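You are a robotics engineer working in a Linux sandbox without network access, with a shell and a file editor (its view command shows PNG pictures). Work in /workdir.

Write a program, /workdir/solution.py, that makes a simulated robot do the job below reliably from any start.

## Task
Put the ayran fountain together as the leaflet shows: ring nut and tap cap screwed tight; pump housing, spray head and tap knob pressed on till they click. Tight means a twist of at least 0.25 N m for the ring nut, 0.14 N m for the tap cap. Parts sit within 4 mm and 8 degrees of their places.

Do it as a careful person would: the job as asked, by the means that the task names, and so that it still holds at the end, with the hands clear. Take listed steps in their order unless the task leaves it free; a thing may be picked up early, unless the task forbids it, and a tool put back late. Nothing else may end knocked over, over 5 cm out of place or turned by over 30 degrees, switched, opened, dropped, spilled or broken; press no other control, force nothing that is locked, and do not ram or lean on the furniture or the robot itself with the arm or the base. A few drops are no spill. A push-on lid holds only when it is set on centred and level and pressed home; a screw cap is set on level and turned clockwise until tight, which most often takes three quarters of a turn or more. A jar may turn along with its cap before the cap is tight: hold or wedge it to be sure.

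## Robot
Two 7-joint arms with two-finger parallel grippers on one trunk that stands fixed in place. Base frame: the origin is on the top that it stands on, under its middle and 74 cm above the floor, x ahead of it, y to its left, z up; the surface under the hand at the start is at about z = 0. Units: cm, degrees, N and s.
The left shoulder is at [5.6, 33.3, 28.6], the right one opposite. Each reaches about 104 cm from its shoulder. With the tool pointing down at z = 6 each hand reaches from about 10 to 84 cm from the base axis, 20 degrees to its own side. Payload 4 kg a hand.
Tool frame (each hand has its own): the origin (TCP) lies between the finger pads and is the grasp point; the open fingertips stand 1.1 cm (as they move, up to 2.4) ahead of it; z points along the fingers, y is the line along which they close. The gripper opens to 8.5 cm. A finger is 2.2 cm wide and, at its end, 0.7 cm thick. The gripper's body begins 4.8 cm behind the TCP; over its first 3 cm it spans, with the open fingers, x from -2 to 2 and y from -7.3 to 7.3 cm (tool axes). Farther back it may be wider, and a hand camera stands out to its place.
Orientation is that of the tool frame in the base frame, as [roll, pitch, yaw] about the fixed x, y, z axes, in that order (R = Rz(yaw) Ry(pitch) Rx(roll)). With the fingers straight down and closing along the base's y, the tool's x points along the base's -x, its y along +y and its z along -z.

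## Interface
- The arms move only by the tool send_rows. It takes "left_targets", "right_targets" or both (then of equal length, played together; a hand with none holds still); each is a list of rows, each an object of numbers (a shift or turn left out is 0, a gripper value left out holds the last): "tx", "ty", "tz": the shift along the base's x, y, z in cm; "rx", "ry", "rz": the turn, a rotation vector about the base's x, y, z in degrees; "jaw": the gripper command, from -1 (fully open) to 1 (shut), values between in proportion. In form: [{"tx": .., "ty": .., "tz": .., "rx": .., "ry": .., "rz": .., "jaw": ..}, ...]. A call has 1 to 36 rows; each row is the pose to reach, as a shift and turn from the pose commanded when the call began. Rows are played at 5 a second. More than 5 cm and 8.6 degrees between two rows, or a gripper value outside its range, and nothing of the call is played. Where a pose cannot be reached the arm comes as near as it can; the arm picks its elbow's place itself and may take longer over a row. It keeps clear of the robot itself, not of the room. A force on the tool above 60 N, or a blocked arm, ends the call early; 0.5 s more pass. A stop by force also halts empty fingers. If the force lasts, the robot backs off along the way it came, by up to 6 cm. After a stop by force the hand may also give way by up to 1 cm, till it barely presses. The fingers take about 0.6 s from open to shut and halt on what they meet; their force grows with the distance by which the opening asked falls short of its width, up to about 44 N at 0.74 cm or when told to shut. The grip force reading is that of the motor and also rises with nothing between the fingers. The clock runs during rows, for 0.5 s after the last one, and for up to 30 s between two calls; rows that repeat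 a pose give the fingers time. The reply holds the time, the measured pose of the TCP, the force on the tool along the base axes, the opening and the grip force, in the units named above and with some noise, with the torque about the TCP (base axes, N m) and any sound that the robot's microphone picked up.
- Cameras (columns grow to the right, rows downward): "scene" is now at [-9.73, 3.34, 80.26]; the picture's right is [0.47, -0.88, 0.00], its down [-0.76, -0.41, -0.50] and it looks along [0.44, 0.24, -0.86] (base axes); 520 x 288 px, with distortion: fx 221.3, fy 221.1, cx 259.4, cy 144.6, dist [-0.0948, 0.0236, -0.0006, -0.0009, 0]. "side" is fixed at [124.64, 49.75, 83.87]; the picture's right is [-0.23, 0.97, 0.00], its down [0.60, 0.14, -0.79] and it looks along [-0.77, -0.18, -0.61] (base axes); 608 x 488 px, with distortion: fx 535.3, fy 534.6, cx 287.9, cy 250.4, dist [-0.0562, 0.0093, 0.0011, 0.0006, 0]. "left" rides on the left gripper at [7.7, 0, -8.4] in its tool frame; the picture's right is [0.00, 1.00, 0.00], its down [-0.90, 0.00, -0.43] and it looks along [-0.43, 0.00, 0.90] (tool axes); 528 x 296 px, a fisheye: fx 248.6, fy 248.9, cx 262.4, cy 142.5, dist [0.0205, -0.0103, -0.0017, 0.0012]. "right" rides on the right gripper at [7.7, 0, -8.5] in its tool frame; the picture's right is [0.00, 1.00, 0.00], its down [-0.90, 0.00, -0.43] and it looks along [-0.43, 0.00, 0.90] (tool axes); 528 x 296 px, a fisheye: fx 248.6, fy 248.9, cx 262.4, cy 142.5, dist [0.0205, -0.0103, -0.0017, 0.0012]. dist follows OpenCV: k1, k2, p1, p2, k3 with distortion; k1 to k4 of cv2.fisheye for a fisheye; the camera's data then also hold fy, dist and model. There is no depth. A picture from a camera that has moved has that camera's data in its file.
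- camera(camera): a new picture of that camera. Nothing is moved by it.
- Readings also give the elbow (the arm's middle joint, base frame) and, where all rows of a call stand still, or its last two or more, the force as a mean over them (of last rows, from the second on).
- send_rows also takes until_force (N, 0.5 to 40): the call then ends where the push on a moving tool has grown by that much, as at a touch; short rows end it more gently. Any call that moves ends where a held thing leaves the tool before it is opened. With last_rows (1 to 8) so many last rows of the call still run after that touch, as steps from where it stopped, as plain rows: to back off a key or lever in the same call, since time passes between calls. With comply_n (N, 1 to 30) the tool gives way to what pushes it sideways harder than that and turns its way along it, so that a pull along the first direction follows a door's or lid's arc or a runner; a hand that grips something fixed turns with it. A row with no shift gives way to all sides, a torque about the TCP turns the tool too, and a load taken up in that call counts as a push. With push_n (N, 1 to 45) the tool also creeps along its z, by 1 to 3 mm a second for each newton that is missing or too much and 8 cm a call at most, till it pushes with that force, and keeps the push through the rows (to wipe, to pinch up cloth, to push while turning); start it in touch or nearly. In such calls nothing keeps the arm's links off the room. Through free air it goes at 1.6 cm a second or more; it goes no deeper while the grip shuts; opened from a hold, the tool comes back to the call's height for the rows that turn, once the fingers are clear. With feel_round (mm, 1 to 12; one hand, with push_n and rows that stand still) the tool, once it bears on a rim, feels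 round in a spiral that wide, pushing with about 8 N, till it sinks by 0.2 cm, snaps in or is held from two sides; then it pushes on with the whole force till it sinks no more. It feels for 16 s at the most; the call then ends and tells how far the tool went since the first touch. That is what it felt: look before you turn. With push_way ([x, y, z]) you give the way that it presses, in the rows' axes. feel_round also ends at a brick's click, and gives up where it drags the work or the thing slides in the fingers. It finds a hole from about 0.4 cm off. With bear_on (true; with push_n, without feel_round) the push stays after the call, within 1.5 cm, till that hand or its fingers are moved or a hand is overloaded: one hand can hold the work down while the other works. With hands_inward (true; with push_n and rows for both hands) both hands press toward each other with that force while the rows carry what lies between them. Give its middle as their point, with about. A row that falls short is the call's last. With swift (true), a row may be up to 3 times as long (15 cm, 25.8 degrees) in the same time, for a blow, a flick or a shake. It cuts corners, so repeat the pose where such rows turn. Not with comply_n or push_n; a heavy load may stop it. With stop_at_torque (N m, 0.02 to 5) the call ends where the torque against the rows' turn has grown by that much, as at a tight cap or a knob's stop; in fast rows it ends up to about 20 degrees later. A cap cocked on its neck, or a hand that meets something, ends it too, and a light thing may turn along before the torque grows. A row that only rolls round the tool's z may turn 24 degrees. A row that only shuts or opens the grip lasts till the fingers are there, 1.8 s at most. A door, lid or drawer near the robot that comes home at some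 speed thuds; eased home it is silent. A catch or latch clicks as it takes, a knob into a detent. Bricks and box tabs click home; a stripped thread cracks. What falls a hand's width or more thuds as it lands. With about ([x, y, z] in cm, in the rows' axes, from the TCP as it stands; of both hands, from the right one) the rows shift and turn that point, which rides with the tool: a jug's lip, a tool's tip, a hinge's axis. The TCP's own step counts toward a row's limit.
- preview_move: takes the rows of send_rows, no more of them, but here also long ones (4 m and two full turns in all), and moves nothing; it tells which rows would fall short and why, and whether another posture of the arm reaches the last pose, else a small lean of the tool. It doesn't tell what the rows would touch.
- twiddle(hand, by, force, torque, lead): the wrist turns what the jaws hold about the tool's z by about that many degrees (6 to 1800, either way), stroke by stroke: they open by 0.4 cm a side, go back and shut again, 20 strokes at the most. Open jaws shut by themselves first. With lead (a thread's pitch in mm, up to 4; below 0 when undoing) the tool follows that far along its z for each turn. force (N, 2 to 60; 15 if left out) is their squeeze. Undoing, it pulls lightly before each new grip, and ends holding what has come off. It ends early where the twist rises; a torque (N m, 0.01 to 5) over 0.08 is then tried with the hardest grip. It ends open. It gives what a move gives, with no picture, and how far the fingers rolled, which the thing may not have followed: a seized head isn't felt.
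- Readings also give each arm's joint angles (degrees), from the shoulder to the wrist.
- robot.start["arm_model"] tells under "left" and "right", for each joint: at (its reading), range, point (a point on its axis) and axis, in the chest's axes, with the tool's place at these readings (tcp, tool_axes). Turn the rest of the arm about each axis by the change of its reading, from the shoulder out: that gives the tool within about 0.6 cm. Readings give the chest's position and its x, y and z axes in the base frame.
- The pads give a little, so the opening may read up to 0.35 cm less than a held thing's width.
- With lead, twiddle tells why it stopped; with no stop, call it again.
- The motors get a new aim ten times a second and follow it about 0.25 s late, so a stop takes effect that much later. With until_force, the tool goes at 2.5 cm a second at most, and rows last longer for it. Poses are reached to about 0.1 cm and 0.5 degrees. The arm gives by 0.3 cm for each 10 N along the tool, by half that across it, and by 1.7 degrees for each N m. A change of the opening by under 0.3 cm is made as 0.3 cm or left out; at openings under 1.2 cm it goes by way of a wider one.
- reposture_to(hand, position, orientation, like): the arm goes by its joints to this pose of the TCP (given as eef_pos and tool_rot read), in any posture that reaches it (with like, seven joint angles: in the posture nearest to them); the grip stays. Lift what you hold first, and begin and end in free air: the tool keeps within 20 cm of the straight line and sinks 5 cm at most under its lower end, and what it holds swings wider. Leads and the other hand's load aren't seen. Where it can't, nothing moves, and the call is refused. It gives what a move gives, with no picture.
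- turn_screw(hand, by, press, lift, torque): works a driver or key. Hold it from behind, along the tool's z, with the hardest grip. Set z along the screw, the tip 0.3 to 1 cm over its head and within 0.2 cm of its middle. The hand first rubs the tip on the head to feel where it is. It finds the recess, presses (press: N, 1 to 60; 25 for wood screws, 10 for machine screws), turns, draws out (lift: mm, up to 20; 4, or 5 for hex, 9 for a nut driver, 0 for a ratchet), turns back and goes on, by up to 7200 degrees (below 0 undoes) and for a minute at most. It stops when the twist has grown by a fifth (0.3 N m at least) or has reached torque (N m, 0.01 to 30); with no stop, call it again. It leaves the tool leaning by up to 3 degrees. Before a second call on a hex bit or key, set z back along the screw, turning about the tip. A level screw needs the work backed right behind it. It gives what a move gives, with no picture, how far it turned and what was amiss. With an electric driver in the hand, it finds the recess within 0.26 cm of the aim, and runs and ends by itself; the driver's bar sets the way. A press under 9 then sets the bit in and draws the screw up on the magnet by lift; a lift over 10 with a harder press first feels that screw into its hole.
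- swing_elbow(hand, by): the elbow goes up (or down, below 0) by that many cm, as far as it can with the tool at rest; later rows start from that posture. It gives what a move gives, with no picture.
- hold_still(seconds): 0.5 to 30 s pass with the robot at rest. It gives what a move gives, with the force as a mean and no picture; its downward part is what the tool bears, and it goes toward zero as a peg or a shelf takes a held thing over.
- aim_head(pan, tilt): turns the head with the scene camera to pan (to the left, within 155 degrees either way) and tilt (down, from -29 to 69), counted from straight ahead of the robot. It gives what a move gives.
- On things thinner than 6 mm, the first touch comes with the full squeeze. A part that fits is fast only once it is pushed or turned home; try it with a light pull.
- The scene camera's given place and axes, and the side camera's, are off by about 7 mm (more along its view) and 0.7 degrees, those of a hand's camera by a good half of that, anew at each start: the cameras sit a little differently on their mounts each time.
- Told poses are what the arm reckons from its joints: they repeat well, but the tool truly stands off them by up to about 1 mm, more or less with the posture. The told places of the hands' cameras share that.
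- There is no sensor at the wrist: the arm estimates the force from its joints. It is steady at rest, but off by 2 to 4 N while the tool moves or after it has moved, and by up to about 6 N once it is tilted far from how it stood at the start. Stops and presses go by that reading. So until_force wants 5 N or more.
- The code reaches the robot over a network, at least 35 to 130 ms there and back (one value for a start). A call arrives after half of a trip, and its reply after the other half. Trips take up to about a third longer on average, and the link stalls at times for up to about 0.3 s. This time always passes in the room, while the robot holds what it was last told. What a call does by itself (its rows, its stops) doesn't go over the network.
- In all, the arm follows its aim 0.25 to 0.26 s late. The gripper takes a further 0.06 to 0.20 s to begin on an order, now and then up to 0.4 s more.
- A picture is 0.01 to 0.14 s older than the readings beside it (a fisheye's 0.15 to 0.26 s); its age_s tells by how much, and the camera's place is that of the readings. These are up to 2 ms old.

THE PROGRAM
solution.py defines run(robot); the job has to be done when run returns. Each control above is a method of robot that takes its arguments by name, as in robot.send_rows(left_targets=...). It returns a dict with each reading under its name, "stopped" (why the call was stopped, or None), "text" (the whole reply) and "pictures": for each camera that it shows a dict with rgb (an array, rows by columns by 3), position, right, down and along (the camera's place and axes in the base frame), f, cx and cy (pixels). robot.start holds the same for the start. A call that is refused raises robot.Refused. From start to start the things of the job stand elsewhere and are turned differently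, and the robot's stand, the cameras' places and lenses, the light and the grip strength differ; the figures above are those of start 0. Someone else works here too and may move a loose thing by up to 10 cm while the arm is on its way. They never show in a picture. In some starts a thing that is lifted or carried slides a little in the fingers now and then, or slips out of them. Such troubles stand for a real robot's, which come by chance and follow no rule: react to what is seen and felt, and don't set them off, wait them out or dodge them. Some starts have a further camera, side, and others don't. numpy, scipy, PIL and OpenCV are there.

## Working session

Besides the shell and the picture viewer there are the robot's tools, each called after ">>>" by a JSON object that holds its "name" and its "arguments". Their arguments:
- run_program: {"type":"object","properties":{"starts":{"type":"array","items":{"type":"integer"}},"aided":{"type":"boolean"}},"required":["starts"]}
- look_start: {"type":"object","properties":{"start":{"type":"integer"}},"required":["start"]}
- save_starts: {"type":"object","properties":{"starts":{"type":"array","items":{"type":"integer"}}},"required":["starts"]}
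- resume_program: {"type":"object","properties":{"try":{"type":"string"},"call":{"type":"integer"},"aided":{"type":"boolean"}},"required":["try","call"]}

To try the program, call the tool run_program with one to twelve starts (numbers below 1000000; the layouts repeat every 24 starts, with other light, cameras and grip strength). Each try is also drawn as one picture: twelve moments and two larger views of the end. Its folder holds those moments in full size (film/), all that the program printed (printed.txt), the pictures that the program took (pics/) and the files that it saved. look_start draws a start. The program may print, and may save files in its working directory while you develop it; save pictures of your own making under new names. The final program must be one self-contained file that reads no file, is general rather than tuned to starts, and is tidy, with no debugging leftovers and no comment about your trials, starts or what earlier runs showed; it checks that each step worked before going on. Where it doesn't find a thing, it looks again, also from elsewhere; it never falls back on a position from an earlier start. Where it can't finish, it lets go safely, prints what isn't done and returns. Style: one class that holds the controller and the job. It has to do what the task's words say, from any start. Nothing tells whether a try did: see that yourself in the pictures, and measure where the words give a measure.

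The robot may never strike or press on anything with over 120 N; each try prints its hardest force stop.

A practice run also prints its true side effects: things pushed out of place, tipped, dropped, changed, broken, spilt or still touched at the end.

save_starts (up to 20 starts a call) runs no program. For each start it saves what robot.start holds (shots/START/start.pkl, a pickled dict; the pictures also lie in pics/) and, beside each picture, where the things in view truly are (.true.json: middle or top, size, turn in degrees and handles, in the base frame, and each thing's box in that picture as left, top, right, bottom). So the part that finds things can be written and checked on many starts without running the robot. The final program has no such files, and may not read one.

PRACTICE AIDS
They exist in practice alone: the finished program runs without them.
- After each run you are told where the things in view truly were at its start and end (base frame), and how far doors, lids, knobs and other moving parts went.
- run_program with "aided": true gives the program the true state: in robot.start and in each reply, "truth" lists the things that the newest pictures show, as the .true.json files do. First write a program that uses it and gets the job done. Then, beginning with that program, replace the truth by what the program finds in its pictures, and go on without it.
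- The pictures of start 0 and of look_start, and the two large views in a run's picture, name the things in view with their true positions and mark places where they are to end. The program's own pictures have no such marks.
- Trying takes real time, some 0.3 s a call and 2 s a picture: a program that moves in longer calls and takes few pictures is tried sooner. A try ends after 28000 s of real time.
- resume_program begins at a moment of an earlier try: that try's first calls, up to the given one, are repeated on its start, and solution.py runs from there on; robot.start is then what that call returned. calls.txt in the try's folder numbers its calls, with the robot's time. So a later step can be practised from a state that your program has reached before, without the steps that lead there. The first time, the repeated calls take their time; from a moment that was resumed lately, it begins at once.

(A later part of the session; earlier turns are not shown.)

>>> {"name": "run_program", "arguments": {"starts": [300,301,302,303,304,305,306,307,308,309,310,311]}}

```text
start 300: the program ran to its end; ended at 1071 s after 445 calls; force stops 0; side effects: none; picture: runs/040_start300/film.png
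truly, at the start (base frame, cm): ayran fountain middle [30.7, 29.7, 9.4], turned 92.0 degrees; drip tray middle [49.9, 42.9, 1.1], turned 83.0 degrees; drip grid middle [48.0, 58.9, 1.0], turned 96.0 degrees; basin gasket middle [39.0, 44.5, 0.4], turned 90.0 degrees; copper basin middle [34.9, -3.1, 3.0], turned 61.0 degrees; impeller middle [40.0, 62.9, 0.9], turned 109.0 degrees; riser tube middle [26.4, 45.7, 5.8], turned 79.0 degrees; froth dish middle [25.9, 63.7, 1.7], turned 90.0 degrees; tap piston middle [27.5, 51.2, 4.6], turned 79.0 degrees; ring nut middle [37.1, 53.0, 0.8], turned 106.0 degrees; pump housing middle [38.4, 73.5, 2.6], turned 75.0 degrees; spray head middle [26.8, 73.1, 1.4], turned 92.0 degrees; tap cap middle [47.4, 69.7, 0.8], turned 78.0 degrees; tap knob middle [47.1, 75.8, 1.2], turned 71.0 degrees; leaflet middle [4.6, 66.8, 13.3], turned 107.0 degrees; drying block middle [27.0, 48.5, 1.4], turned 79.0 degrees
truly, at the end (base frame, cm): ayran fountain middle [30.7, 29.7, 9.4], turned 92.0 degrees; drip tray middle [41.0, 30.1, 2.3], turned 93.0 degrees; drip grid middle [41.0, 30.2, 3.6], turned 93.0 degrees; basin gasket middle [26.3, 29.5, 13.9], turned -1.0 degrees; copper basin middle [28.8, 29.6, 17.3], turned 92.0 degrees; impeller middle [26.2, 29.5, 17.8], turned 48.0 degrees; riser tube middle [26.2, 29.5, 24.6], turned 62.0 degrees; froth dish middle [26.3, 29.5, 25.1], turned 31.0 degrees; tap piston middle [40.9, 30.1, 19.0], turned 32.0 degrees; ring nut middle [26.2, 29.5, 15.5], turned 54.0 degrees; pump housing middle [26.2, 29.5, 18.9], turned 18.0 degrees; spray head middle [26.2, 29.5, 30.0], turned 26.0 degrees; tap cap middle [40.9, 30.1, 19.7], turned 48.0 degrees; tap knob middle [40.9, 30.1, 23.1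], turned 30.0 degrees; drying block middle [27.0, 48.5, 1.4], turned 79.0 degrees

start 301: the program ran to its end; ended at 1193 s after 511 calls; force stops 0; side effects: none; picture: runs/040_start301/film.png
truly, at the start (base frame, cm): ayran fountain middle [29.3, 26.2, 9.4], turned 76.0 degrees; drip tray middle [49.5, 45.4, 1.1], turned 84.0 degrees; drip grid middle [49.1, 58.2, 1.0], turned 91.0 degrees; basin gasket middle [39.0, 44.5, 0.4], turned 90.0 degrees; copper basin middle [39.9, -4.8, 3.0], turned 93.0 degrees; impeller middle [40.5, 60.2, 0.9], turned 112.0 degrees; riser tube middle [28.2, 46.3, 5.8], turned 121.0 degrees; froth dish middle [28.4, 62.6, 1.7], turned 78.0 degrees; tap piston middle [25.3, 51.1, 4.6], turned 121.0 degrees; ring nut middle [40.4, 52.3, 0.8], turned 87.0 degrees; pump housing middle [35.6, 73.2, 2.6], turned 114.0 degrees; spray head middle [24.9, 74.9, 1.4], turned 72.0 degrees; tap cap middle [47.9, 69.8, 0.8], turned 73.0 degrees; tap knob middle [48.4, 76.6, 1.2], turned 114.0 degrees; drying block middle [26.7, 48.7, 1.4], turned 121.0 degrees; leaflet middle [7.4, 67.3, 13.3], turned 94.0 degrees
truly, at the end (base frame, cm): ayran fountain middle [23.8, 18.3, 9.4], turned 79.0 degrees; drip tray middle [33.9, 16.3, 2.3], turned 79.0 degrees; drip grid middle [33.9, 16.3, 3.6], turned 78.0 degrees; basin gasket middle [19.4, 19.1, 13.9], turned 34.0 degrees; copper basin middle [22.1, 18.6, 17.3], turned 79.0 degrees; impeller middle [19.3, 19.1, 17.8], turned 35.0 degrees; riser tube middle [19.4, 19.1, 24.6], turned 49.0 degrees; froth dish middle [19.4, 19.1, 25.1], turned -20.0 degrees; tap piston middle [34.0, 16.4, 19.0], turned 50.0 degrees; ring nut middle [19.4, 19.2, 15.5],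 turned -7.0 degrees; pump housing middle [19.4, 19.1, 18.9], turned 22.0 degrees; spray head middle [19.4, 19.1, 30.0], turned -38.0 degrees; tap cap middle [34.0, 16.4, 19.7], turned 29.0 degrees; tap knob middle [34.0, 16.4, 23.1], turned 43.0 degrees

start 302: the program ran to its end; ended at 996 s after 417 calls; force stops 0; side effects: none; picture: runs/040_start302/film.png
truly, at the start (base frame, cm): ayran fountain middle [31.4, 26.8, 9.4], turned 91.0 degrees; drip tray middle [48.5, 44.2, 1.1], turned 82.0 degrees; drip grid middle [50.8, 57.9, 1.0], turned 78.0 degrees; basin gasket middle [36.9, 43.1, 0.4], turned 93.0 degrees; copper basin middle [27.5, 0.1, 3.0], turned 83.0 degrees; impeller middle [37.9, 63.5, 0.9], turned 116.0 degrees; riser tube middle [26.5, 44.5, 5.8], turned 91.0 degrees; froth dish middle [28.6, 59.9, 1.7], turned 99.0 degrees; tap piston middle [26.4, 50.1, 4.6], turned 91.0 degrees; ring nut middle [39.4, 52.8, 0.8], turned 114.0 degrees; pump housing middle [39.1, 74.4, 2.6], turned 116.0 degrees; spray head middle [26.7, 72.2, 1.4], turned 84.0 degrees; tap cap middle [50.0, 66.4, 0.8], turned 102.0 degrees; tap knob middle [38.5, 81.1, 1.2], turned 71.0 degrees; leaflet middle [5.5, 64.8, 13.3], turned 88.0 degrees; drying block middle [26.5, 47.3, 1.4], turned 91.0 degrees
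truly, at the end (base frame, cm): ayran fountain middle [31.4, 26.8, 9.4], turned 91.0 degrees; drip tray middle [41.8, 27.0, 2.3], turned 92.0 degrees; drip grid middle [41.9, 27.1, 3.6], turned 92.0 degrees; basin gasket middle [27.0, 26.6, 13.9], turned -12.0 degrees; copper basin middle [29.7, 26.7, 17.3], turned 91.0 degrees; impeller middle [26.9, 26.7, 17.8], turned 61.0 degrees; riser tube middle [27.0, 26.7, 24.6], turned -43.0 degrees; froth dish middle [27.0, 26.7, 25.1], turned 40.0 degrees; tap piston middle [41.8, 27.0, 19.0], turned 32.0 degrees; ring nut middle [26.9, 26.7, 15.5], turned 54.0 degrees; pump housing middle [26.9, 26.7, 18.9], turned 49.0 degrees; spray head middle [27.0, 26.7, 30.0], turned 8.0 degrees; tap cap middle [41.8, 27.0, 19.7], turned 112.0 degrees; tap knob middle [41.8, 27.0, 23.1], turned 8.0 degrees; drying block middle [26.5, 47.3, 1.4], turned 91.0 degrees

start 303: the program ran to its end; ended at 1047 s after 439 calls; force stops 1, the hardest at 60 N; side effects: none; picture: runs/040_start303/film.png
truly, at the start (base frame, cm): ayran fountain middle [31.1, 23.2, 9.4], turned 91.0 degrees; drip tray middle [49.6, 43.3, 1.1], turned 101.0 degrees; drip grid middle [50.5, 60.8, 1.0], turned 75.0 degrees; basin gasket middle [37.4, 39.9, 0.4], turned 99.0 degrees; copper basin middle [25.0, -3.3, 3.0], turned 100.0 degrees; impeller middle [38.3, 61.2, 0.9], turned 81.0 degrees; riser tube middle [25.7, 44.8, 5.8], turned 122.0 degrees; froth dish middle [26.7, 61.7, 1.7], turned 79.0 degrees; tap piston middle [22.8, 49.5, 4.6], turned 122.0 degrees; ring nut middle [39.9, 54.0, 0.8], turned 83.0 degrees; pump housing middle [40.1, 70.5, 2.6], turned 81.0 degrees; spray head middle [28.6, 76.3, 1.4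], turned 60.0 degrees; tap cap middle [47.7, 69.9, 0.8], turned 84.0 degrees; tap knob middle [40.3, 79.4, 1.2], turned 97.0 degrees; drying block middle [24.3, 47.2, 1.4], turned 122.0 degrees
truly, at the end (base frame, cm): ayran fountain middle [31.1, 23.2, 9.4], turned 91.0 degrees; drip tray middle [41.3, 23.3, 2.3], turned 91.0 degrees; drip grid middle [41.4, 23.3, 3.6], turned 91.0 degrees; basin gasket middle [26.6, 23.1, 13.9], turned 143.0 degrees; copper basin middle [29.2, 23.1, 17.3], turned 91.0 degrees; impeller middle [26.6, 23.1, 17.8], turned 32.0 degrees; riser tube middle [26.6, 23.0, 24.6], turned 136.0 degrees; froth dish middle [26.6, 23.0, 25.1], turned -8.0 degrees; tap piston middle [41.3, 23.3, 19.0], turned 122.0 degrees; ring nut middle [26.6, 23.1, 15.5], turned -19.0 degrees; pump housing middle [26.6, 23.1, 18.9], turned 6.0 degrees; spray head middle [26.6, 23.0, 30.0], turned -28.0 degrees; tap cap middle [41.3, 23.3, 19.7], turned 17.0 degrees; tap knob middle [41.3, 23.3, 23.1], turned 24.0 degrees; drying block middle [24.3, 47.2, 1.4], turned 122.0 degrees

start 304: the program ran to its end; ended at 1319 s after 534 calls; force stops 0; side effects: none; picture: runs/040_start304/film.png
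truly, at the start (base frame, cm): ayran fountain middle [32.6, 24.8, 9.4], turned 89.0 degrees; drip tray middle [49.3, 43.6, 1.1], turned 98.0 degrees; drip grid middle [46.4, 57.0, 1.0], turned 80.0 degrees; basin gasket middle [38.7, 41.8, 0.4], turned 89.0 degrees; copper basin middle [30.6, -3.3, 3.0], turned 75.0 degrees; impeller middle [42.1, 65.2, 0.9], turned 102.0 degrees; riser tube middle [28.6, 47.1, 5.8], turned 103.0 degrees; froth dish middle [28.5, 63.3, 1.7], turned 90.0 degrees; tap piston middle [27.3, 52.5, 4.6], turned 103.0 degrees; ring nut middle [38.1, 53.3, 0.8], turned 90.0 degrees; pump housing middle [40.1, 75.6, 2.6], turned 71.0 degrees; spray head middle [32.7, 77.5, 1.4], turned 82.0 degrees; tap cap middle [52.6, 68.3, 0.8], turned 77.0 degrees; tap knob middle [47.8, 78.7, 1.2], turned 87.0 degrees; drying block middle [28.0, 49.8, 1.4], turned 103.0 degrees
truly, at the end (base frame, cm): ayran fountain middle [27.2, 18.6, 9.4], turned 92.0 degrees; drip tray middle [37.4, 19.0, 2.3], turned 93.0 degrees; drip grid middle [37.4, 19.0, 3.6], turned 93.0 degrees; basin gasket middle [22.7, 18.3, 13.9], turned 1.0 degrees; copper basin middle [25.3, 18.5, 17.3], turned 93.0 degrees; impeller middle [22.7, 18.4, 17.8], turned 16.0 degrees; riser tube middle [22.7, 18.4, 24.6], turned 17.0 degrees; froth dish middle [22.6, 18.5, 25.1], turned -11.0 degrees; tap piston middle [37.4, 19.0, 19.0], turned 33.0 degrees; ring nut middle [22.7, 18.4, 15.5], turned 3.0 degrees; pump housing middle [22.7, 18.4, 18.9], turned -19.0 degrees; spray head middle [22.7, 18.4, 30.0], turned -15.0 degrees; tap cap middle [37.4, 19.0, 19.7], turned 8.0 degrees; tap knob middle [37.4, 19.0, 23.1], turned 15.0 degrees

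start 305: the program ran to its end; ended at 1081 s after 457 calls; force stops 0; side effects: none; picture: runs/040_start305/film.png
truly, at the start (base frame, cm): ayran fountain middle [38.6, 24.7, 9.4], turned 89.0 degrees; drip tray middle [50.2, 47.0, 1.1], turned 91.0 degrees; drip grid middle [50.8, 60.1, 1.0], turned 91.0 degrees; basin gasket middle [37.7, 44.5, 0.4], turned 78.0 degrees; copper basin middle [32.0, -1.8, 3.0], turned 81.0 degrees; impeller middle [38.5, 62.4, 0.9], turned 83.0 degrees; riser tube middle [26.3, 44.8, 5.8], turned 116.0 degrees; froth dish middle [28.5, 61.8, 1.7], turned 85.0 degrees; tap piston middle [23.9, 49.8, 4.6], turned 116.0 degrees; ring nut middle [39.5, 55.5, 0.8], turned 84.0 degrees; pump housing middle [38.9, 71.2, 2.6], turned 75.0 degrees; spray head middle [30.0, 77.4, 1.4], turned 111.0 degrees; tap cap middle [52.4, 68.3, 0.8], turned 110.0 degrees; tap knob middle [49.8, 73.9, 1.2], turned 105.0 degrees; drying block middle [25.1, 47.3, 1.4], turned 116.0 degrees
truly, at the end (base frame, cm): ayran fountain middle [38.6, 24.7, 9.4], turned 89.0 degrees; drip tray middle [49.0, 24.5, 2.3], turned 88.0 degrees; drip grid middle [48.9, 24.6, 3.6], turned 88.0 degrees; basin gasket middle [34.1, 24.7, 13.9], turned 43.0 degrees; copper basin middle [36.8, 24.7, 17.3], turned 89.0 degrees; impeller middle [34.2, 24.8, 17.8], turned 23.0 degrees; riser tube middle [34.2, 24.8, 24.6], turned 89.0 degrees; froth dish middle [34.1, 24.9, 25.1], turned 12.0 degrees; ring nut middle [34.1, 24.8, 15.5], turned 2.0 degrees; pump housing middle [34.1, 24.8, 18.9], turned 4.0 degrees; spray head middle [34.2, 24.8, 30.0], turned 39.0 degrees; tap cap middle [48.9, 24.4, 19.7], turned 5.0 degrees; tap knob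 middle [48.9, 24.4, 23.1], turned 43.0 degrees

start 306: the program ran to its end; ended at 807 s after 515 calls; force stops 0; side effects: none; picture: runs/040_start306/film.png
truly, at the start (base frame, cm): ayran fountain middle [36.2, 25.3, 9.4], turned 97.0 degrees; drip tray middle [49.4, 44.2, 1.1], turned 83.0 degrees; drip grid middle [49.0, 58.3, 1.0], turned 102.0 degrees; basin gasket middle [40.0, 47.6, 0.4], turned 111.0 degrees; copper basin middle [33.4, -6.0, 3.0], turned 74.0 degrees; impeller middle [38.3, 65.0, 0.9], turned 64.0 degrees; riser tube middle [31.2, 44.0, 5.8], turned 96.0 degrees; froth dish middle [29.3, 60.7, 1.7], turned 87.0 degrees; tap piston middle [30.6, 49.5, 4.6], turned 96.0 degrees; ring nut middle [39.8, 56.0, 0.8], turned 89.0 degrees; pump housing middle [40.5, 74.0, 2.6], turned 99.0 degrees; spray head middle [31.7, 75.4, 1.4], turned 60.0 degrees; tap cap middle [51.1, 67.1, 0.8], turned 107.0 degrees; tap knob middle [50.4, 73.4, 1.2], turned 96.0 degrees; drying block middle [30.9, 46.7, 1.4], turned 96.0 degrees; leaflet middle [5.7, 65.8, 13.3], turned 91.0 degrees
truly, at the end (base frame, cm): ayran fountain middle [36.2, 25.3, 9.4], turned 97.0 degrees; drip tray middle [46.4, 26.6, 2.3], turned 97.0 degrees; drip grid middle [46.5, 26.7, 3.6], turned 97.0 degrees; basin gasket middle [31.9, 25.0, 16.2], turned 71.0 degrees; copper basin middle [33.4, -6.0, 3.0], turned 74.0 degrees; impeller middle [38.3, 65.0, 0.9], turned 64.0 degrees; riser tube middle [31.2, 44.0, 5.8], turned 96.0 degrees; froth dish middle [29.3, 60.7, 1.7], turned 87.0 degrees; tap piston middle [30.6, 49.5, 4.6], turned 96.0 degrees; ring nut middle [39.8, 56.0, 0.8], turned 89.0 degrees; pump housing middle [40.5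, 74.0, 2.6], turned 99.0 degrees; spray head middle [31.7, 75.4, 1.4], turned 60.0 degrees; tap cap middle [51.1, 67.1, 0.8], turned 107.0 degrees; tap knob middle [50.4, 73.4, 1.2], turned 96.0 degrees

start 307: the program ran to its end; ended at 1015 s after 417 calls; force stops 0; side effects: none; picture: runs/040_start307/film.png
truly, at the start (base frame, cm): ayran fountain middle [32.9, 26.3, 9.4], turned 77.0 degrees; drip tray middle [49.7, 46.1, 1.1], turned 82.0 degrees; drip grid middle [49.3, 56.8, 1.0], turned 92.0 degrees; basin gasket middle [40.1, 44.9, 0.4], turned 108.0 degrees; copper basin middle [38.5, -2.6, 3.0], turned 90.0 degrees; impeller middle [38.7, 62.0, 0.9], turned 93.0 degrees; riser tube middle [27.9, 43.6, 5.8], turned 76.0 degrees; froth dish middle [26.4, 64.1, 1.7], turned 89.0 degrees; tap piston middle [29.3, 49.0, 4.6], turned 76.0 degrees; ring nut middle [38.2, 54.0, 0.8], turned 77.0 degrees; pump housing middle [35.9, 71.2, 2.6], turned 101.0 degrees; spray head middle [23.5, 73.9, 1.4], turned 102.0 degrees; tap cap middle [47.0, 67.6, 0.8], turned 79.0 degrees; tap knob middle [50.8, 74.6, 1.2], turned 113.0 degrees; drying block middle [28.6, 46.3, 1.4], turned 76.0 degrees
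truly, at the end (base frame, cm): ayran fountain middle [32.9, 26.3, 9.4], turned 77.0 degrees; drip tray middle [42.9, 24.0, 2.3], turned 77.0 degrees; drip grid middle [43.0, 24.1, 3.6], turned 77.0 degrees; basin gasket middle [28.6, 27.4, 13.9], turned 86.0 degrees; copper basin middle [31.2, 26.7, 17.3], turned 77.0 degrees; impeller middle [28.6, 27.3, 17.8], turned 24.0 degrees; riser tube middle [28.6, 27.4, 24.6], turned -73.0 degrees; froth dish middle [28.5, 27.4, 25.1], turned 16.0 degrees; tap piston middle [43.0, 23.9, 19.0], turned 19.0 degrees; ring nut middle [28.5, 27.4, 15.5], turned 7.0 degrees; pump housing middle [28.5, 27.4, 18.9], turned 36.0 degrees; spray head middle [28.6, 27.4, 30.0], turned 47.0 degrees; tap cap middle [43.0, 24.0, 19.7], turned 40.0 degrees; tap knob middle [43.0, 23.9, 23.1], turned 56.0 degrees; drying block middle [28.6, 46.3, 1.4], turned 76.0 degrees

start 308: the program ran to its end; ended at 1211 s after 513 calls; force stops 0; side effects: none; picture: runs/040_start308/film.png
truly, at the start (base frame, cm): ayran fountain middle [32.6, 25.5, 9.4], turned 79.0 degrees; drip tray middle [47.7, 45.1, 1.1], turned 76.0 degrees; drip grid middle [49.6, 56.6, 1.0], turned 73.0 degrees; basin gasket middle [34.4, 42.5, 0.4], turned 97.0 degrees; copper basin middle [32.4, -5.4, 3.0], turned 68.0 degrees; impeller middle [37.9, 64.2, 0.9], turned 101.0 degrees; riser tube middle [23.8, 43.1, 5.8], turned 109.0 degrees; froth dish middle [28.2, 59.0, 1.7], turned 97.0 degrees; tap piston middle [22.0, 48.4, 4.6], turned 109.0 degrees; ring nut middle [38.1, 55.8, 0.8], turned 85.0 degrees; pump housing middle [31.6, 71.8, 2.6], turned 97.0 degrees; spray head middle [23.5, 72.1, 1.4], turned 97.0 degrees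; tap cap middle [48.0, 67.9, 0.8], turned 110.0 degrees; tap knob middle [45.2, 74.6, 1.2], turned 114.0 degrees; drying block middle [22.9, 45.8, 1.4], turned 109.0 degrees
truly, at the end (base frame, cm): ayran fountain middle [26.2, 21.9, 9.4], turned 80.0 degrees; drip tray middle [36.4, 20.1, 2.3], turned 80.0 degrees; drip grid middle [36.4, 20.1, 3.6], turned 80.0 degrees; basin gasket middle [21.9, 22.7, 13.9], turned -34.0 degrees; copper basin middle [24.4, 22.3, 17.3], turned 80.0 degrees; impeller middle [21.8, 22.7, 17.8], turned 19.0 degrees; riser tube middle [21.8, 22.6, 24.6], turned 50.0 degrees; froth dish middle [21.7, 22.6, 25.1], turned 1.0 degrees; tap piston middle [36.4, 20.2, 19.0], turned 96.0 degrees; ring nut middle [21.8, 22.7, 15.5], turned 2.0 degrees; pump housing middle [21.8, 22.7, 18.9], turned 4.0 degrees; spray head middle [21.8, 22.6, 30.0], turned -2.0 degrees; tap cap middle [36.3, 20.2, 19.7], turned 12.0 degrees; tap knob middle [36.4, 20.1, 23.1], turned 46.0 degrees; drying block middle [22.9, 45.8, 1.4], turned 108.0 degrees

start 309: the program ran to its end; ended at 1010 s after 418 calls; force stops 0; side effects: none; picture: runs/040_start309/film.png
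truly, at the start (base frame, cm): ayran fountain middle [35.6, 27.2, 9.4], turned 100.0 degrees; drip tray middle [47.1, 47.1, 1.1], turned 89.0 degrees; drip grid middle [51.8, 58.4, 1.0], turned 90.0 degrees; basin gasket middle [38.6, 44.2, 0.4], turned 87.0 degrees; copper basin middle [32.0, -3.9, 3.0], turned 98.0 degrees; impeller middle [43.1, 66.5, 0.9], turned 96.0 degrees; riser tube middle [27.3, 47.2, 5.8], turned 76.0 degrees; froth dish middle [29.2, 63.1, 1.7], turned 89.0 degrees; tap piston middle [28.7, 52.7, 4.6], turned 76.0 degrees; ring nut middle [37.6, 53.0, 0.8], turned 91.0 degrees; pump housing middle [32.2, 73.3, 2.6], turned 87.0 degrees; spray head middle [24.3, 74.8, 1.4], turned 97.0 degrees; tap cap middle [45.2, 60.8, 0.8], turned 88.0 degrees; tap knob middle [43.5, 75.0, 1.2], turned 129.0 degrees; leaflet middle [2.8, 63.2, 13.3], turned 97.0 degrees; drying block middle [28.0, 49.9, 1.4], turned 76.0 degrees
truly, at the end (base frame, cm): ayran fountain middle [35.6, 27.2, 9.4], turned 100.0 degrees; drip tray middle [45.7, 29.1, 2.3], turned 101.0 degrees; drip grid middle [45.6, 29.3, 3.6], turned 100.0 degrees; basin gasket middle [31.2, 26.4, 13.9], turned 12.0 degrees; copper basin middle [33.8, 26.9, 17.3], turned 101.0 degrees; impeller middle [31.1, 26.4, 17.8], turned -9.0 degrees; riser tube middle [31.1, 26.4, 24.6], turned -5.0 degrees; froth dish middle [31.1, 26.4, 25.1], turned 13.0 degrees; tap piston middle [45.6, 29.2, 19.0], turned 26.0 degrees; ring nut middle [31.2, 26.4, 15.5], turned 42.0 degrees; pump housing middle [31.2, 26.4, 18.9], turned 6.0 degrees; spray head middle [31.1, 26.4, 30.0], turned 37.0 degrees; tap cap middle [45.7, 29.1, 19.7], turned 53.0 degrees; tap knob middle [45.6, 29.2, 23.1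], turned 79.0 degrees; drying block middle [27.9, 50.0, 1.4], turned 75.0 degrees

start 310: the program ran to its end; ended at 1053 s after 432 calls; force stops 0; side effects: none; picture: runs/040_start310/film.png
truly, at the start (base frame, cm): ayran fountain middle [31.3, 26.4, 9.4], turned 80.0 degrees; drip tray middle [47.7, 44.4, 1.1], turned 88.0 degrees; drip grid middle [49.1, 60.1, 1.0], turned 69.0 degrees; basin gasket middle [38.2, 44.6, 0.4], turned 99.0 degrees; copper basin middle [32.6, -5.6, 3.0], turned 69.0 degrees; impeller middle [39.2, 63.6, 0.9], turned 104.0 degrees; riser tube middle [29.5, 46.9, 5.8], turned 112.0 degrees; froth dish middle [24.7, 62.8, 1.7], turned 86.0 degrees; tap piston middle [27.4, 52.0, 4.6], turned 112.0 degrees; ring nut middle [39.3, 54.8, 0.8], turned 73.0 degrees; pump housing middle [38.6, 72.5, 2.6], turned 84.0 degrees; spray head middle [24.6, 74.0, 1.4], turned 85.0 degrees; tap cap middle [45.9, 69.9, 0.8], turned 79.0 degrees; tap knob middle [40.3, 80.6, 1.2], turned 78.0 degrees; drying block middle [28.4, 49.4, 1.4], turned 112.0 degrees
truly, at the end (base frame, cm): ayran fountain middle [31.4, 26.4, 9.4], turned 80.0 degrees; drip tray middle [41.5, 24.5, 2.3], turned 80.0 degrees; drip grid middle [41.5, 24.5, 3.6], turned 80.0 degrees; basin gasket middle [27.0, 27.2, 13.9], turned 42.0 degrees; copper basin middle [29.5, 26.7, 17.3], turned 79.0 degrees; impeller middle [27.0, 27.3, 17.8], turned 37.0 degrees; riser tube middle [26.9, 27.2, 24.6], turned 49.0 degrees; froth dish middle [26.9, 27.3, 25.1], turned 28.0 degrees; tap piston middle [41.4, 24.5, 19.0], turned 64.0 degrees; ring nut middle [26.9, 27.2, 15.5], turned 15.0 degrees; pump housing middle [26.9, 27.2, 18.9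], turned 29.0 degrees; spray head middle [26.9, 27.2, 30.0], turned 46.0 degrees; tap cap middle [41.4, 24.5, 19.7], turned 39.0 degrees; tap knob middle [41.4, 24.5, 23.1], turned 8.0 degrees; drying block middle [28.5, 49.5, 1.4], turned 112.0 degrees

start 311: the program ran to its end; ended at 953 s after 392 calls; force stops 0; side effects: none; picture: runs/040_start311/film.png
truly, at the start (base frame, cm): ayran fountain middle [35.7, 27.5, 9.4], turned 91.0 degrees; drip tray middle [48.8, 46.0, 1.1], turned 92.0 degrees; drip grid middle [50.4, 57.3, 1.0], turned 100.0 degrees; basin gasket middle [40.8, 43.3, 0.4], turned 97.0 degrees; copper basin middle [36.1, -2.2, 3.0], turned 80.0 degrees; impeller middle [41.2, 64.7, 0.9], turned 79.0 degrees; riser tube middle [31.4, 41.8, 5.8], turned 93.0 degrees; froth dish middle [27.8, 60.6, 1.7], turned 76.0 degrees; tap piston middle [31.1, 47.4, 4.6], turned 93.0 degrees; ring nut middle [40.7, 53.9, 0.8], turned 81.0 degrees; pump housing middle [39.4, 76.0, 2.6], turned 109.0 degrees; spray head middle [27.9, 77.4, 1.4], turned 71.0 degrees; tap cap middle [47.6, 69.3, 0.8], turned 56.0 degrees; tap knob middle [50.0, 75.9, 1.2], turned 112.0 degrees; drying block middle [31.3, 44.6, 1.4], turned 93.0 degrees
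truly, at the end (base frame, cm): ayran fountain middle [35.7, 27.5, 9.4], turned 91.0 degrees; drip tray middle [45.9, 27.7, 2.3], turned 91.0 degrees; drip grid middle [46.0, 27.8, 3.6], turned 91.0 degrees; basin gasket middle [31.2, 27.4, 13.9], turned 66.0 degrees; copper basin middle [33.9, 27.5, 17.3], turned 91.0 degrees; impeller middle [31.2, 27.5, 17.8], turned 19.0 degrees; riser tube middle [31.2, 27.5, 24.6], turned 47.0 degrees; froth dish middle [31.2, 27.4, 25.1], turned 18.0 degrees; tap piston middle [46.0, 27.7, 19.0], turned 31.0 degrees; ring nut middle [31.2, 27.4, 15.5], turned 25.0 degrees; pump housing middle [31.2, 27.4, 18.9], turned 49.0 degrees; spray head middle [31.2, 27.5, 30.0], turned 19.0 degrees; tap cap middle [46.0, 27.7, 19.7], turned -2.0 degrees; tap knob middle [46.0, 27.7, 23.1], turned 54.0 degrees; drying block middle [31.3, 44.6, 1.4], turned 93.0 degrees
```

```bash
cd /workdir && for r in runs/040_*; do echo "== $r: $(grep -c SAY $r/log.txt) says; $(grep -E 'put together|Not done' $r/log.txt)"; grep -E "SAY|passed its limit|blocked|Traceback|thud|pop|crack" $r/log.txt | cut -c1-170 | head -10; done
```

```text
== runs/040_start300: 0 says; The fountain is put together.
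== runs/040_start301: 1 says; The fountain is put together.
[47] SAY the fountain is not where it seemed to be | widths 8.53 8.53 hand [ 25.6  23.3  29.  -89.9   0.3  -0.1] true 
== runs/040_start302: 0 says; The fountain is put together.
== runs/040_start303: 1 says; The fountain is put together.
[199] SAY impeller: it is not between the fingers | widths 5.21 5.0 hand [  38.2   61.2    2.4 -139.9    0.    -0. ] true None
[230] send_rows stopped: stopped in row 5 (left hand): the force on the tool passed its limit at 60 N (the readings are from after the stop); the commanded pose is now th
== runs/040_start304: 1 says; The fountain is put together.
[47] SAY the fountain is not where it seemed to be | widths 8.51 8.51 hand [ 29.3  21.5  29.  -89.9  -0.1   0.1] true 
== runs/040_start305: 1 says; The fountain is put together.
[99] SAY gasket: it is not between the fingers | widths 2.0 8.51 hand [  39.5   42.8    2.6 -135.4    0.1   -0. ] true None
== runs/040_start306: 8 says; Not done: gasket, basin, nut, impeller, housing, riser, dish, head, piston, cap, knob
[109] SAY gasket: it slipped out of the fingers | widths 0.0 8.52 hand [  30.8   22.4   20.  -202.9    1.2    1.1] true None
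[169] SAY gasket: the gasket is nowhere to be seen | widths 8.52 8.52 hand [  30.   -14.    36.  -179.8   -0.3    0.2] true None
[227] SAY gasket: the gasket is nowhere to be seen | widths 8.52 8.52 hand [  30.   -14.    36.  -179.9    0.    -0.2] true None
[285] SAY gasket: the gasket is nowhere to be seen | widths 8.52 8.52 hand [  30.1  -14.1   36.  -180.    -0.1   -0.1] true None
[341] SAY gasket: the gasket is nowhere to be seen | widths 8.52 8.52 hand [  30.   -14.    36.  -179.9    0.    -0.2] true None
[399] SAY gasket: the gasket is nowhere to be seen | widths 8.52 8.52 hand [  30.1  -14.1   36.  -179.7    0.3    0.3] true None
[457] SAY gasket: the gasket is nowhere to be seen | widths 8.52 8.52 hand [  30.   -14.1   36.  -179.8   -0.     0.1] true None
[513] SAY gasket: the gasket is nowhere to be seen | widths 8.52 8.52 hand [  30.   -14.1   36.  -180.    -0.1   -0.1] true None
== runs/040_start307: 0 says; The fountain is put together.
== runs/040_start308: 1 says; The fountain is put together.
[43] SAY the fountain is not where it seemed to be | widths 8.51 8.51 hand [ 29.2  22.3  28.9 -89.9  -0.1   0. ] true 
== runs/040_start309: 0 says; The fountain is put together.
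== runs/040_start310: 0 says; The fountain is put together.
== runs/040_start311: 0 says; The fountain is put together.
```

```bash
cd /workdir && grep -n -A45 "==== gasket" runs/040_start306/log.txt | head -70 | cut -c1-200
```

```text
97:[90] ==== gasket t=157.3
98-[90] plan gasket [13.5 13.5] [0. 0. 0.]
99-[90] travel left [  40.6   45.2    8.9 -165.1    0.     0. ] cost 27 gap 4.5
100-[92] sighted gasket p31 sup 0.91 shift [ 0.08 -0.01] 
101-[96] sighted gasket p32 sup 0.77 shift [ 0.   -0.05] 
102-[97] gripped gasket p33 w 0.63 stance [  40.7   45.3    2.7 -165.     0.1   -0.1] belief [ 0.06 -2.48 -2.69] F [-2.2, -1.0, -1.4]
103-[99] lifted gasket p34 w 0.63 stance [  40.7   45.3    5.7 -165.    -0.2    0. ] belief [ 0.06 -2.48 -2.69] F [-1.7, -0.3, -1.5]
104-[101] travel left [  30.8   22.5   24.  -203.1    0.1   -0.1] cost 29 gap 3.2
105-[103] hover gasket p35 w 0.63 stance [  30.8   22.5   21.  -203.4    0.2    0. ] belief [ 0.06 -2.48 -2.69] F [-1.2, -0.9, -1.1]
106-[105] sighted fountain p36 sup 0.81 shift [ 0.03 -0.03] 
107-[105] sighted fountain p36 sup 0.81 shift [ 0.03 -0.03] 
108-[105] line up [ 0.06  0.13  0.11 -1.36 -1.39] 0.88
109-[106] hover gasket p37 w 0.63 stance [  30.8   22.5   21.  -202.9    1.2    1.1] belief [ 0.06 -2.62 -2.59] F [-1.1, 0.3, -0.1]
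110-[108] send_rows stopped: stopped in row 6 (left hand): the held thing left the tool; the commanded pose is now the measured one | heard None
111-[109] SAY gasket: it slipped out of the fingers | widths 0.0 8.52 hand [  30.8   22.4   20.  -202.9    1.2    1.1] true None
112:[111] ==== gasket t=183.6
113-[111] travel left [  31.8   24.8   36.  -180.     0.     0. ] cost 8 gap 6.8
114-[113] sighted fountain p39 sup 0.88 shift [-0.06  0.04] 
115-[113] travel left [ 31.8  18.8  36.  -90.    0.    0. ] cost 12 gap 14.5
116-[117] travel left [  31.8   30.8   36.  -270.     0.     0. ] cost 23 gap 12.0
117-[120]    cand gasket [30.4 25.6] 0.23 0.0
118-[120]    cand gasket [33.6 24.8] 0.21 0.0
119-[120]    cand gasket [25.6 25.6] 0.11 0.0
120-[120]    cand gasket [28.4 19.2] 0.11 0.0
121-[120]    cand gasket [35.2 19.2] 0.11 0.0
122-[120]    cand gasket [30.  31.6] 0.1 0.0
123-[120]    cand gasket [34.8 31.2] 0.1 0.0
124-[120]    cand gasket [32.4 32. ] 0.1 0.0
125-[120]    cand gasket [38.  26.4] 0.1 0.0
126-[120] travel left [ 35.  76.  36. -90.   0.   0.] cost 32 gap 12.8
127-[125] travel left [ 35.  48.  36. -90.   0.   0.] cost 19 gap 17.4
128-[127] travel left [ 35.  22.  36. -90.   0.   0.] cost 18 gap 16.2
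129-[131] travel left [ 35. -10.  36. -90.   0.   0.] cost 22 gap 16.4
130-[135] travel left [  35.   -8.   36. -270.    0.    0.] cost 23 gap 23.8
131-[140] travel left [  35.   18.   36. -270.    0.    0.] cost 18 gap 17.2
132-[142] travel left [  35.   44.   36. -270.    0.    0.] cost 18 gap 16.2
133-[146] travel left [  35.   62.   36. -270.    0.    0.] cost 13 gap 17.4
134-[150]    cand gasket [30.  24.8] 0.12 0.0
135-[150] travel left [  24.   78.   36. -180.    0.    0.] cost 14 gap 11.7
136-[154] travel left [  42.   70.   36. -180.    0.    0.] cost 14 gap 12.8
137-[156] travel left [  50.   45.   36. -180.    0.    0.] cost 18 gap 22.8
138-[158] travel left [  30.   50.   36. -180.    0.    0.] cost 14 gap 16.6
139-[160] travel left [  48.   15.   36. -180.    0.    0.] cost 28 gap 17.7
140-[164] travel left [  24.    8.   36. -180.    0.    0.] cost 17 gap 17.1
141-[166] travel left [  30.  -14.   36. -180.    0.    0.] cost 16 gap 17.0
142-[169] SAY gasket: the gasket is nowhere to be seen | widths 8.52 8.52 hand [  30.   -14.    36.  -179.8   -0.3    0.2] true None
143:[171] ==== gasket t=277.2
144-[171] travel left [  31.8   24.8   36.  -180.     0.     0. ] cost 27 gap 16.7
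145-[173] sighted fountain p58 sup 0.90 shift [-0.06  0.04] 
146-[173] travel left [ 31.8  18.8  36.  -90.    0.    0. ] cost 12 gap 14.5
147-[175] travel left [  31.8   30.8   36.  -270.     0.     0. ] cost 23 gap 12.0
148-[178]    cand gasket [30.  25.6] 0.23 0.0
149-[178]    cand gasket [33.6 24.8] 0.21 0.0
150-[178]    cand gasket [28.4 30. ] 0.11 0.0
151-[178]    cand gasket [25.6 25.6] 0.11 0.0
152-[178]    cand gasket [28.4 19.2] 0.11 0.0
153-[178]    cand gasket [34.4 18.8] 0.1 0.0
154-[178]    cand gasket [32.4 32. ] 0.1 0.0
155-[178] travel left [ 35.  76.  36. -90.   0.   0.] cost 32 gap 12.8
156-[183] travel left [ 35.  48.  36. -90.   0.   0.] cost 19 gap 17.4
157-[185] travel left [ 35.  22.  36. -90.   0.   0.] cost 18 gap 16.2
158-[189] travel left [ 35. -10.  36. -90.   0.   0.] cost 22 gap 16.5
159-[193] travel left [  35.   -8.   36. -270.    0.    0.] cost 23 gap 23.9
160-[198] travel left [  35.   18.   36. -270.    0.    0.] cost 18 gap 17.2
161-[200] travel left [  35.   44.   36. -270.    0.    0.] cost 18 gap 16.3
162-[204] travel left [  35.   62.   36. -270.    0.    0.] cost 13 gap 17.4
163-[208]    cand gasket [30.  24.8] 0.12 0.0
164-[208] travel left [  24.   78.   36. -180.    0.    0.] cost 14 gap 11.7
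165-[212] travel left [  42.   70.   36. -180.    0.    0.] cost 14 gap 12.7
166-[214] travel left [  50.   45.   36. -180.    0.    0.] cost 18 gap 22.8
```

```bash
cd /workdir && for f in runs/*/log.txt; do grep -B2 -A1 "left the tool" $f | grep -v "^--" | sed -E 's/  */ /g' | awk -v f=$(basename $(dirname $f)) '{ if ($0 ~ /left the tool/) {print f, "|", substr(p,1,70), "|", substr($0,1,50); getline; print "      ", substr($0,1,190)}; p=$0 }'; done | head -120
```

```text
023_start105 | [126] lifted basin p34 w 3.97 stance [ 32.2 8.8 7.6 -283.4 0.1 -0.1] b | [127] send_rows stopped: stopped in row 5 (left ha
       ^^^^^^^^^^^^^^
023_start97 | [55] lifted tray p17 w 0.26 stance [ 48.8 40.2 7.1 -181.3 -12.4 0.3] b | [56] send_rows stopped: stopped in row 4 (left han
       lf.here(side), stance(goal, side)]], step), side, **options)
025_start126 | [175] pressed gasket 40 1.5 5.12 | [176] send_rows stopped: stopped in row 4 (left ha
       [177] SAY gasket: it slipped out of the fingers | widths 5.0 8.52 hand [ 26.4 2.7 20. -239.8 -0.3 0.5] true (array([26.4, 2.9, 14.7]), -119.0, 16)
025_start126 | [185] pressed gasket 40 1.14 5.12 | [186] send_rows stopped: stopped in row 3 (left ha
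       [187] SAY gasket: it slipped out of the fingers | widths 5.0 8.52 hand [ 26.5 2.8 19.5 -239.9 0.2 -1.1] true (array([26.5, 2.9, 14.2]), -120.0, 20)
025_start126 | [195] pressed gasket 40 1.07 5.16 | [196] send_rows stopped: stopped in row 3 (left ha
       [197] SAY gasket: it slipped out of the fingers | widths 5.0 8.52 hand [ 26.5 2.9 19.4 -239.9 0.1 -0.9] true (array([26.6, 2.9, 14.2]), -121.0, 21)
025_start126 | [205] pressed gasket 40 1.04 5.16 | [206] send_rows stopped: stopped in row 3 (left ha
       [207] SAY gasket: it slipped out of the fingers | widths 5.0 8.52 hand [ 26.5 2.9 19.3 -239.9 0.2 -1. ] true (array([26.6, 2.9, 14.2]), -121.0, 21)
025_start126 | [215] pressed gasket 40 1.07 5.2 | [216] send_rows stopped: stopped in row 3 (left ha
       [217] SAY gasket: it slipped out of the fingers | widths 5.04 8.52 hand [ 26.4 2.9 19.1 -240.1 0.1 -1.1] true (array([26.6, 2.9, 14.1]), -121.0, 22)
025_start132 | [175] pressed gasket 40 1.61 5.21 | [176] send_rows stopped: stopped in row 4 (left ha
       [177] SAY gasket: it slipped out of the fingers | widths 5.0 8.53 hand [ 26.3 29.5 20.2 -195. 0.3 0.2] true (array([26.4, 29.6, 14.4]), 19.0, 21)
025_start132 | [185] pressed gasket 40 1.57 5.21 | [186] send_rows stopped: stopped in row 3 (left ha
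       [187] SAY gasket: it slipped out of the fingers | widths 5.0 8.53 hand [ 26.4 29.4 19.9 -194.8 -0. 0.4] true (array([26.4, 29.6, 14.3]), 19.0, 21)
025_start132 | [195] pressed gasket 40 1.52 5.24 | [196] send_rows stopped: stopped in row 4 (left ha
       [197] SAY gasket: it slipped out of the fingers | widths 5.0 8.53 hand [ 26.5 29.5 20. -194.7 -0.2 0.3] true (array([26.4, 29.6, 14.3]), 19.0, 22)
025_start132 | [205] pressed gasket 40 1.48 5.24 | [206] send_rows stopped: stopped in row 4 (left ha
       [207] SAY gasket: it slipped out of the fingers | widths 5.0 8.53 hand [ 26.4 29.5 20. -194.8 0.1 0.4] true (array([26.4, 29.6, 14.2]), 20.0, 24)
025_start132 | [215] pressed gasket 40 1.44 5.29 | [216] send_rows stopped: stopped in row 4 (left ha
       [217] SAY gasket: it slipped out of the fingers | widths 5.0 8.53 hand [ 26.4 29.6 19.9 -194.9 0.1 0.6] true (array([26.4, 29.7, 14.1]), 21.0, 24)
027_start132 | TRIAL (0.3, 0) 5.0 [(16.9, 30), (16.5, 30), (16.1, 30), (15.6, 30), (1 | [47] send_rows stopped: stopped in row 3 (left han
       [56] send_rows stopped: stopped in row 3 (left hand): the held thing left the tool; the commanded pose is now the measured one | heard None
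027_start132 |  16.89 w5.08 F7 -> [ 0.4 -0.14 13.8 ] t29 | [63] send_rows stopped: stopped in row 8 (left han
       it slipped out of the fingers
027_start132 | it slipped out of the fingers | [65] send_rows stopped: stopped in row 3 (left han
       [65] send_rows stopped: stopped in row 3 (left hand): the held thing left the tool; the commanded pose is now the measured one | heard None
028_start126 | [293] travel left [ 24.4 0.9 38. -314.9 -29.8 -0.3] cost 37 gap 3.7 | [294] send_rows stopped: stopped in row 12 (left h
       [295] SAY dish: it slipped out of the fingers | widths 0.0 5.0 hand [ 28.4 19.2 29.5 -250.6 -29.8 -0.3] true (array([27.5, 22.7, -0.2]), -28.0, 4)
028_start126 | [312] lifted dish p81 w 2.52 stance [ 28.1 22.8 6.9 -164.9 -15. 0.1] b | [314] send_rows stopped: stopped in row 4 (left ha
       [315] SAY dish: it slipped out of the fingers | widths 0.0 5.0 hand [ 29.4 23.1 11.8 -164.9 -14.9 0.2] true (array([27.6, 23.5, 0. ]), -29.0, 0)
028_start132 | [278] lifted basin p67 w 3.97 stance [ 38.8 8.6 7.6 -118.3 -0.2 -0.1]  | [280] send_rows stopped: stopped in row 5 (right h
       [281] SAY basin: it slipped out of the fingers | widths 3.97 0.0 hand [ 38.9 8.6 15.3 -118.4 0.4 -0.1] true (array([34.4160415 , 0.36757322, -2.3 ]), -28.0, 31)
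028_start132 | [526] lifted cap p125 w 3.21 stance [ 47.6 69.7 5.7 -120. -0.5 0. ] be | [528] send_rows stopped: stopped in row 5 (left ha
       [529] SAY cap: it slipped out of the fingers | widths 0.0 5.05 hand [ 47.7 69.7 10.7 -120. -0.5 0. ] true (array([51.1, 75.4, 0. ]), -227.0, 178)
028_start253 | [80] travel left [ 50.4 41.2 11.1 -185.3 -12.8 0.2] cost 19 gap 3.0 | [81] send_rows stopped: stopped in row 11 (left ha
       [82] SAY tray: it slipped out of the fingers | widths 0.0 8.53 hand [ 50.4 41.2 11.1 -185.3 -13. 0.3] true (array([50.4, 46.3, 0. ]), -5.0, 0)
028_start254 | [205] gripped housing p58 w 2.44 stance [ 39. 74.2 5.6 -134.8 -0.1 0.  | [207] send_rows stopped: stopped in row 6 (left ha
       [208] SAY housing: it slipped out of the fingers | widths 0.0 5.01 hand [ 39. 74.2 8.6 -134.8 -0.1 0. ] true (array([39.3, 75. , 0. ]), 28.0, 0)
028_start254 | [348] MOVED drying block [26.4, 47.3, 1.4] [25.6, 48.4, 1.4] 0 | [348] send_rows stopped: stopped in row 10 (left h
       [349] SAY piston: it slipped out of the fingers | widths 0.0 5.01 hand [ 34.8 42.6 23.9 -159.4 0.5 0.3] true (array([44.4, 43.3, 17.3]), -44.0, 3)
028_start260 | [363] travel left [ 42.5 23.7 30.2 -220.8 0. -0.3] cost 36 gap 3.1 | [364] send_rows stopped: stopped in row 5 (left ha
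       [365] SAY cap: it slipped out of the fingers | widths 0.0 5.0 hand [ 50.5 55.7 15.2 -143.8 0.2 -0.5] true (array([49.5, 61.1, 0. ]), -3.0, 0)
028_start261 | [49] gripped tray p17 w 0.29 stance [ 47.9 42.9 4.2 -180.8 -24.7 -0.3] | [51] send_rows stopped: stopped in row 6 (left han
       [52] SAY tray: it slipped out of the fingers | widths 0.0 8.52 hand [ 48. 42.8 7.2 -180.8 -24.6 -0.3] true (array([47.1, 46.7, 0. ]), 0.0, 0)
032_start260 | DROP tray 50 [48 6 0] {'name': 'drip tray', 'centre': [50.4, 12.9, 1.1 | [70] send_rows stopped: stopped in row 6 (left han
       SAY grid it slipped out of the fingers
032_start260 | DROP nut 30 [38.1 55.9 0. ] {'name': 'ring nut', 'centre': [42.7, 54.2 | [98] send_rows stopped: stopped in row 5 (left han
       SAY impeller it slipped out of the fingers
033_start260 | [711] travel left [ 45. 74.9 9.8 -120. 0.3 0.4] cost 1 gap 7.0 | [713] send_rows stopped: stopped in row 4 (left ha
       [713] SAY knob it slipped out of the fingers
034_start270 | [78] lifted grid p26 w 0.41 stance [ 41.2 40.9 6.6 -174.5 -25.4 0.1] b | [80] send_rows stopped: stopped in row 4 (left han
       [80] SAY grid: it slipped out of the fingers
034_start270 | [138] travel left [ 24.3 1.4 24. -240.5 -0.1 -0. ] cost 28 gap 3.2 | [139] send_rows stopped: stopped in row 10 (left h
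       [139] SAY gasket: it slipped out of the fingers
035_start253 | [310] travel left [ 24.9 27.3 37.2 -193.6 0. 0.1] cost 46 gap 3.2 | [311] send_rows stopped: stopped in row 9 (left ha
       [312] SAY head: it slipped out of the fingers | widths 0.0 5.0 hand [ 31. 63.3 23.2 -152.9 0.3 -0.5] true (array([27.1, 73.5, -1.2]), -32.0, 50)
035_start254 | [228] travel left [ 26.9 26.6 28.7 -194.1 -0. -0.1] cost 47 gap 3.3 | [229] send_rows stopped: stopped in row 10 (left h
       [230] SAY housing: it slipped out of the fingers | widths 0.0 5.04 hand [ 41.1 59.1 24.8 -144.9 0.4 -0.1] true (array([45.3, 68.8, 0. ]), 28.0, 4)
035_start262 | [150] gripped basin p44 w 3.96 stance [ 34.2 6.5 5.6 -110.6 0. 0.1] be | [152] send_rows stopped: stopped in row 7 (right h
       [153] SAY basin: it slipped out of the fingers | widths 3.96 0.0 hand [ 34.2 6.5 7.5 -110.8 1. -0.2] true (array([30.07933285, -4.33240654, -0.5 ]), -21.0, 5)
035_start262 | [384] lifted dish p105 w 2.53 stance [ 25.1 63.3 6.7 -135.3 0.1 -0.2]  | [386] send_rows stopped: stopped in row 5 (left ha
       [387] SAY dish: it slipped out of the fingers | widths 0.0 4.99 hand [ 25.2 63.3 11.7 -135.3 0.1 -0.2] true (array([25. , 63.2, 0. ]), 1.0, 0)
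035_start262 | [554] lifted cap p147 w 3.23 stance [ 46. 69.8 5.7 -139.7 0.1 -0.4] be | [556] send_rows stopped: stopped in row 5 (left ha
       [557] SAY cap: it slipped out of the fingers | widths 0.0 4.99 hand [ 46. 69.8 10.7 -139.7 0.1 -0.4] true (array([46. , 70.4, 0. ]), -10.0, 0)
035_start262 | [596] travel left [ 41.6 24.5 30.2 -220.1 -0.2 0.2] cost 41 gap 3.8 | [597] send_rows stopped: stopped in row 9 (left ha
       [598] SAY cap: it slipped out of the fingers | widths 0.0 4.99 hand [ 49.2 58.1 22.1 -150.8 0.1 0. ] true (array([47.6, 63. , 0. ]), 3.0, 0)
035_start280 | [234] travel left [ 28.3 24.9 28.8 -210.6 0.2 0.3] cost 49 gap 3.5 | [235] send_rows stopped: stopped in row 5 (left ha
       [236] SAY housing: it slipped out of the fingers | widths 0.0 5.02 hand [ 40.4 74.3 22.9 -129.7 0.2 0.1] true (array([39., 53., 0.]), -30.0, 11)
035_start280 | [360] travel left [ 28.2 24.8 37.3 -195.6 0.1 0.1] cost 48 gap 3.4 | [361] send_rows stopped: stopped in row 4 (left ha
       [362] SAY head: it slipped out of the fingers | widths 0.0 5.02 hand [ 32.8 77.4 19.4 -119.4 0.4 0.2] true (array([26.7, 67.4, -0.8]), -12.0, 43)
035_start280 | [391] travel left [ 28.1 24.9 37.4 -196. 0. -0.1] cost 41 gap 3.3 | [392] send_rows stopped: stopped in row 4 (left ha
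       [393] SAY head: it slipped out of the fingers | widths 0.0 5.02 hand [ 25.7 65.9 18.4 -174.4 -0.3 -0.1] true (array([21.4, 62.3, -0.4]), -137.0, 77)
035_start280 | [554] travel left [ 43.2 24.6 30.2 -195.7 0.1 0. ] cost 40 gap 3.8 | [555] send_rows stopped: stopped in row 7 (left ha
       [556] SAY cap: it slipped out of the fingers | widths 0.0 5.02 hand [ 53.8 60.4 21.2 -148.2 0.1 -0.3] true (array([52.9, 64.1, 0. ]), -10.0, 0)
035_start282 | [227] gripped housing p66 w 2.39 stance [ 40.4 74. 5.7 -126.6 0.4 0.1] | [229] send_rows stopped: stopped in row 6 (left ha
       [230] SAY housing: it slipped out of the fingers | widths 0.0 4.99 hand [ 40.4 74. 8.6 -126.6 0.4 0. ] true (array([39.9, 74.8, 0. ]), 13.0, 0)
035_start282 | [374] lifted head p104 w 3.96 stance [ 31.6 75.4 6. -115.6 0.2 0.1] be | [376] send_rows stopped: stopped in row 4 (left ha
       [377] SAY head: it slipped out of the fingers | widths 0.0 4.99 hand [ 31.5 75.3 11. -115.6 0.3 0.1] true (array([32.3, 76. , -0.5]), -39.0, 68)
035_start282 | [443] travel left [ 31.6 24.8 37.3 -202.8 0.1 -0.2] cost 47 gap 3.4 | [445] send_rows stopped: stopped in row 7 (left ha
       [446] SAY head: it slipped out of the fingers | widths 0.0 4.99 hand [ 38. 35.6 32.3 -181.4 0.1 -0.2] true (array([39.2, 72.8, 0.6]), 19.0, 42)
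036_start283 | [125] lifted gasket p42 w 0.65 stance [ 46.1 44.3 5.7 -165.1 0. -0.1]  | [127] send_rows stopped: stopped in row 5 (left ha
       [127] SAY gasket: it slipped out of the fingers
037_start287 | [156] gripped grid p48 w 0.42 stance [ 51.9 53.6 3.6 -170.6 -25. 0.1]  | [158] send_rows stopped: stopped in row 6 (left ha
       [158] SAY grid: it slipped out of the fingers
038_start292 | [319] travel left [ 40.7 53.6 8.2 -239.8 -35.8 0.1] cost 43 gap 2.2 | [322] send_rows stopped: stopped in row 4 (left ha
       [322] SAY riser: it slipped out of the fingers
038_start292 | [358] travel left [ 24.9 46.2 15.4 -89.8 -57.2 -0.2] cost 169 gap 0.8 | [360] send_rows stopped: stopped in row 5 (left ha
       [360] SAY riser: it slipped out of the fingers
038_start292 | [396] travel left [ 40.4 76.9 9.1 -90.3 0.1 0.2] cost 25 gap 5.8 | [397] send_rows stopped: stopped in row 16 (left h
       [397] SAY riser: it slipped out of the fingers
039_start293 | [325] lifted riser p93 w 1.56 stance [ 39.5 56.5 5.7 -89.2 -41.9 -0.2] | [327] send_rows stopped: stopped in row 4 (left ha
       [327] SAY riser: it slipped out of the fingers
040_start306 | [106] hover gasket p37 w 0.63 stance [ 30.8 22.5 21. -202.9 1.2 1.1] b | [108] send_rows stopped: stopped in row 6 (left ha
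       [109] SAY gasket: it slipped out of the fingers | widths 0.0 8.52 hand [ 30.8 22.4 20. -202.9 1.2 1.1] true None
```

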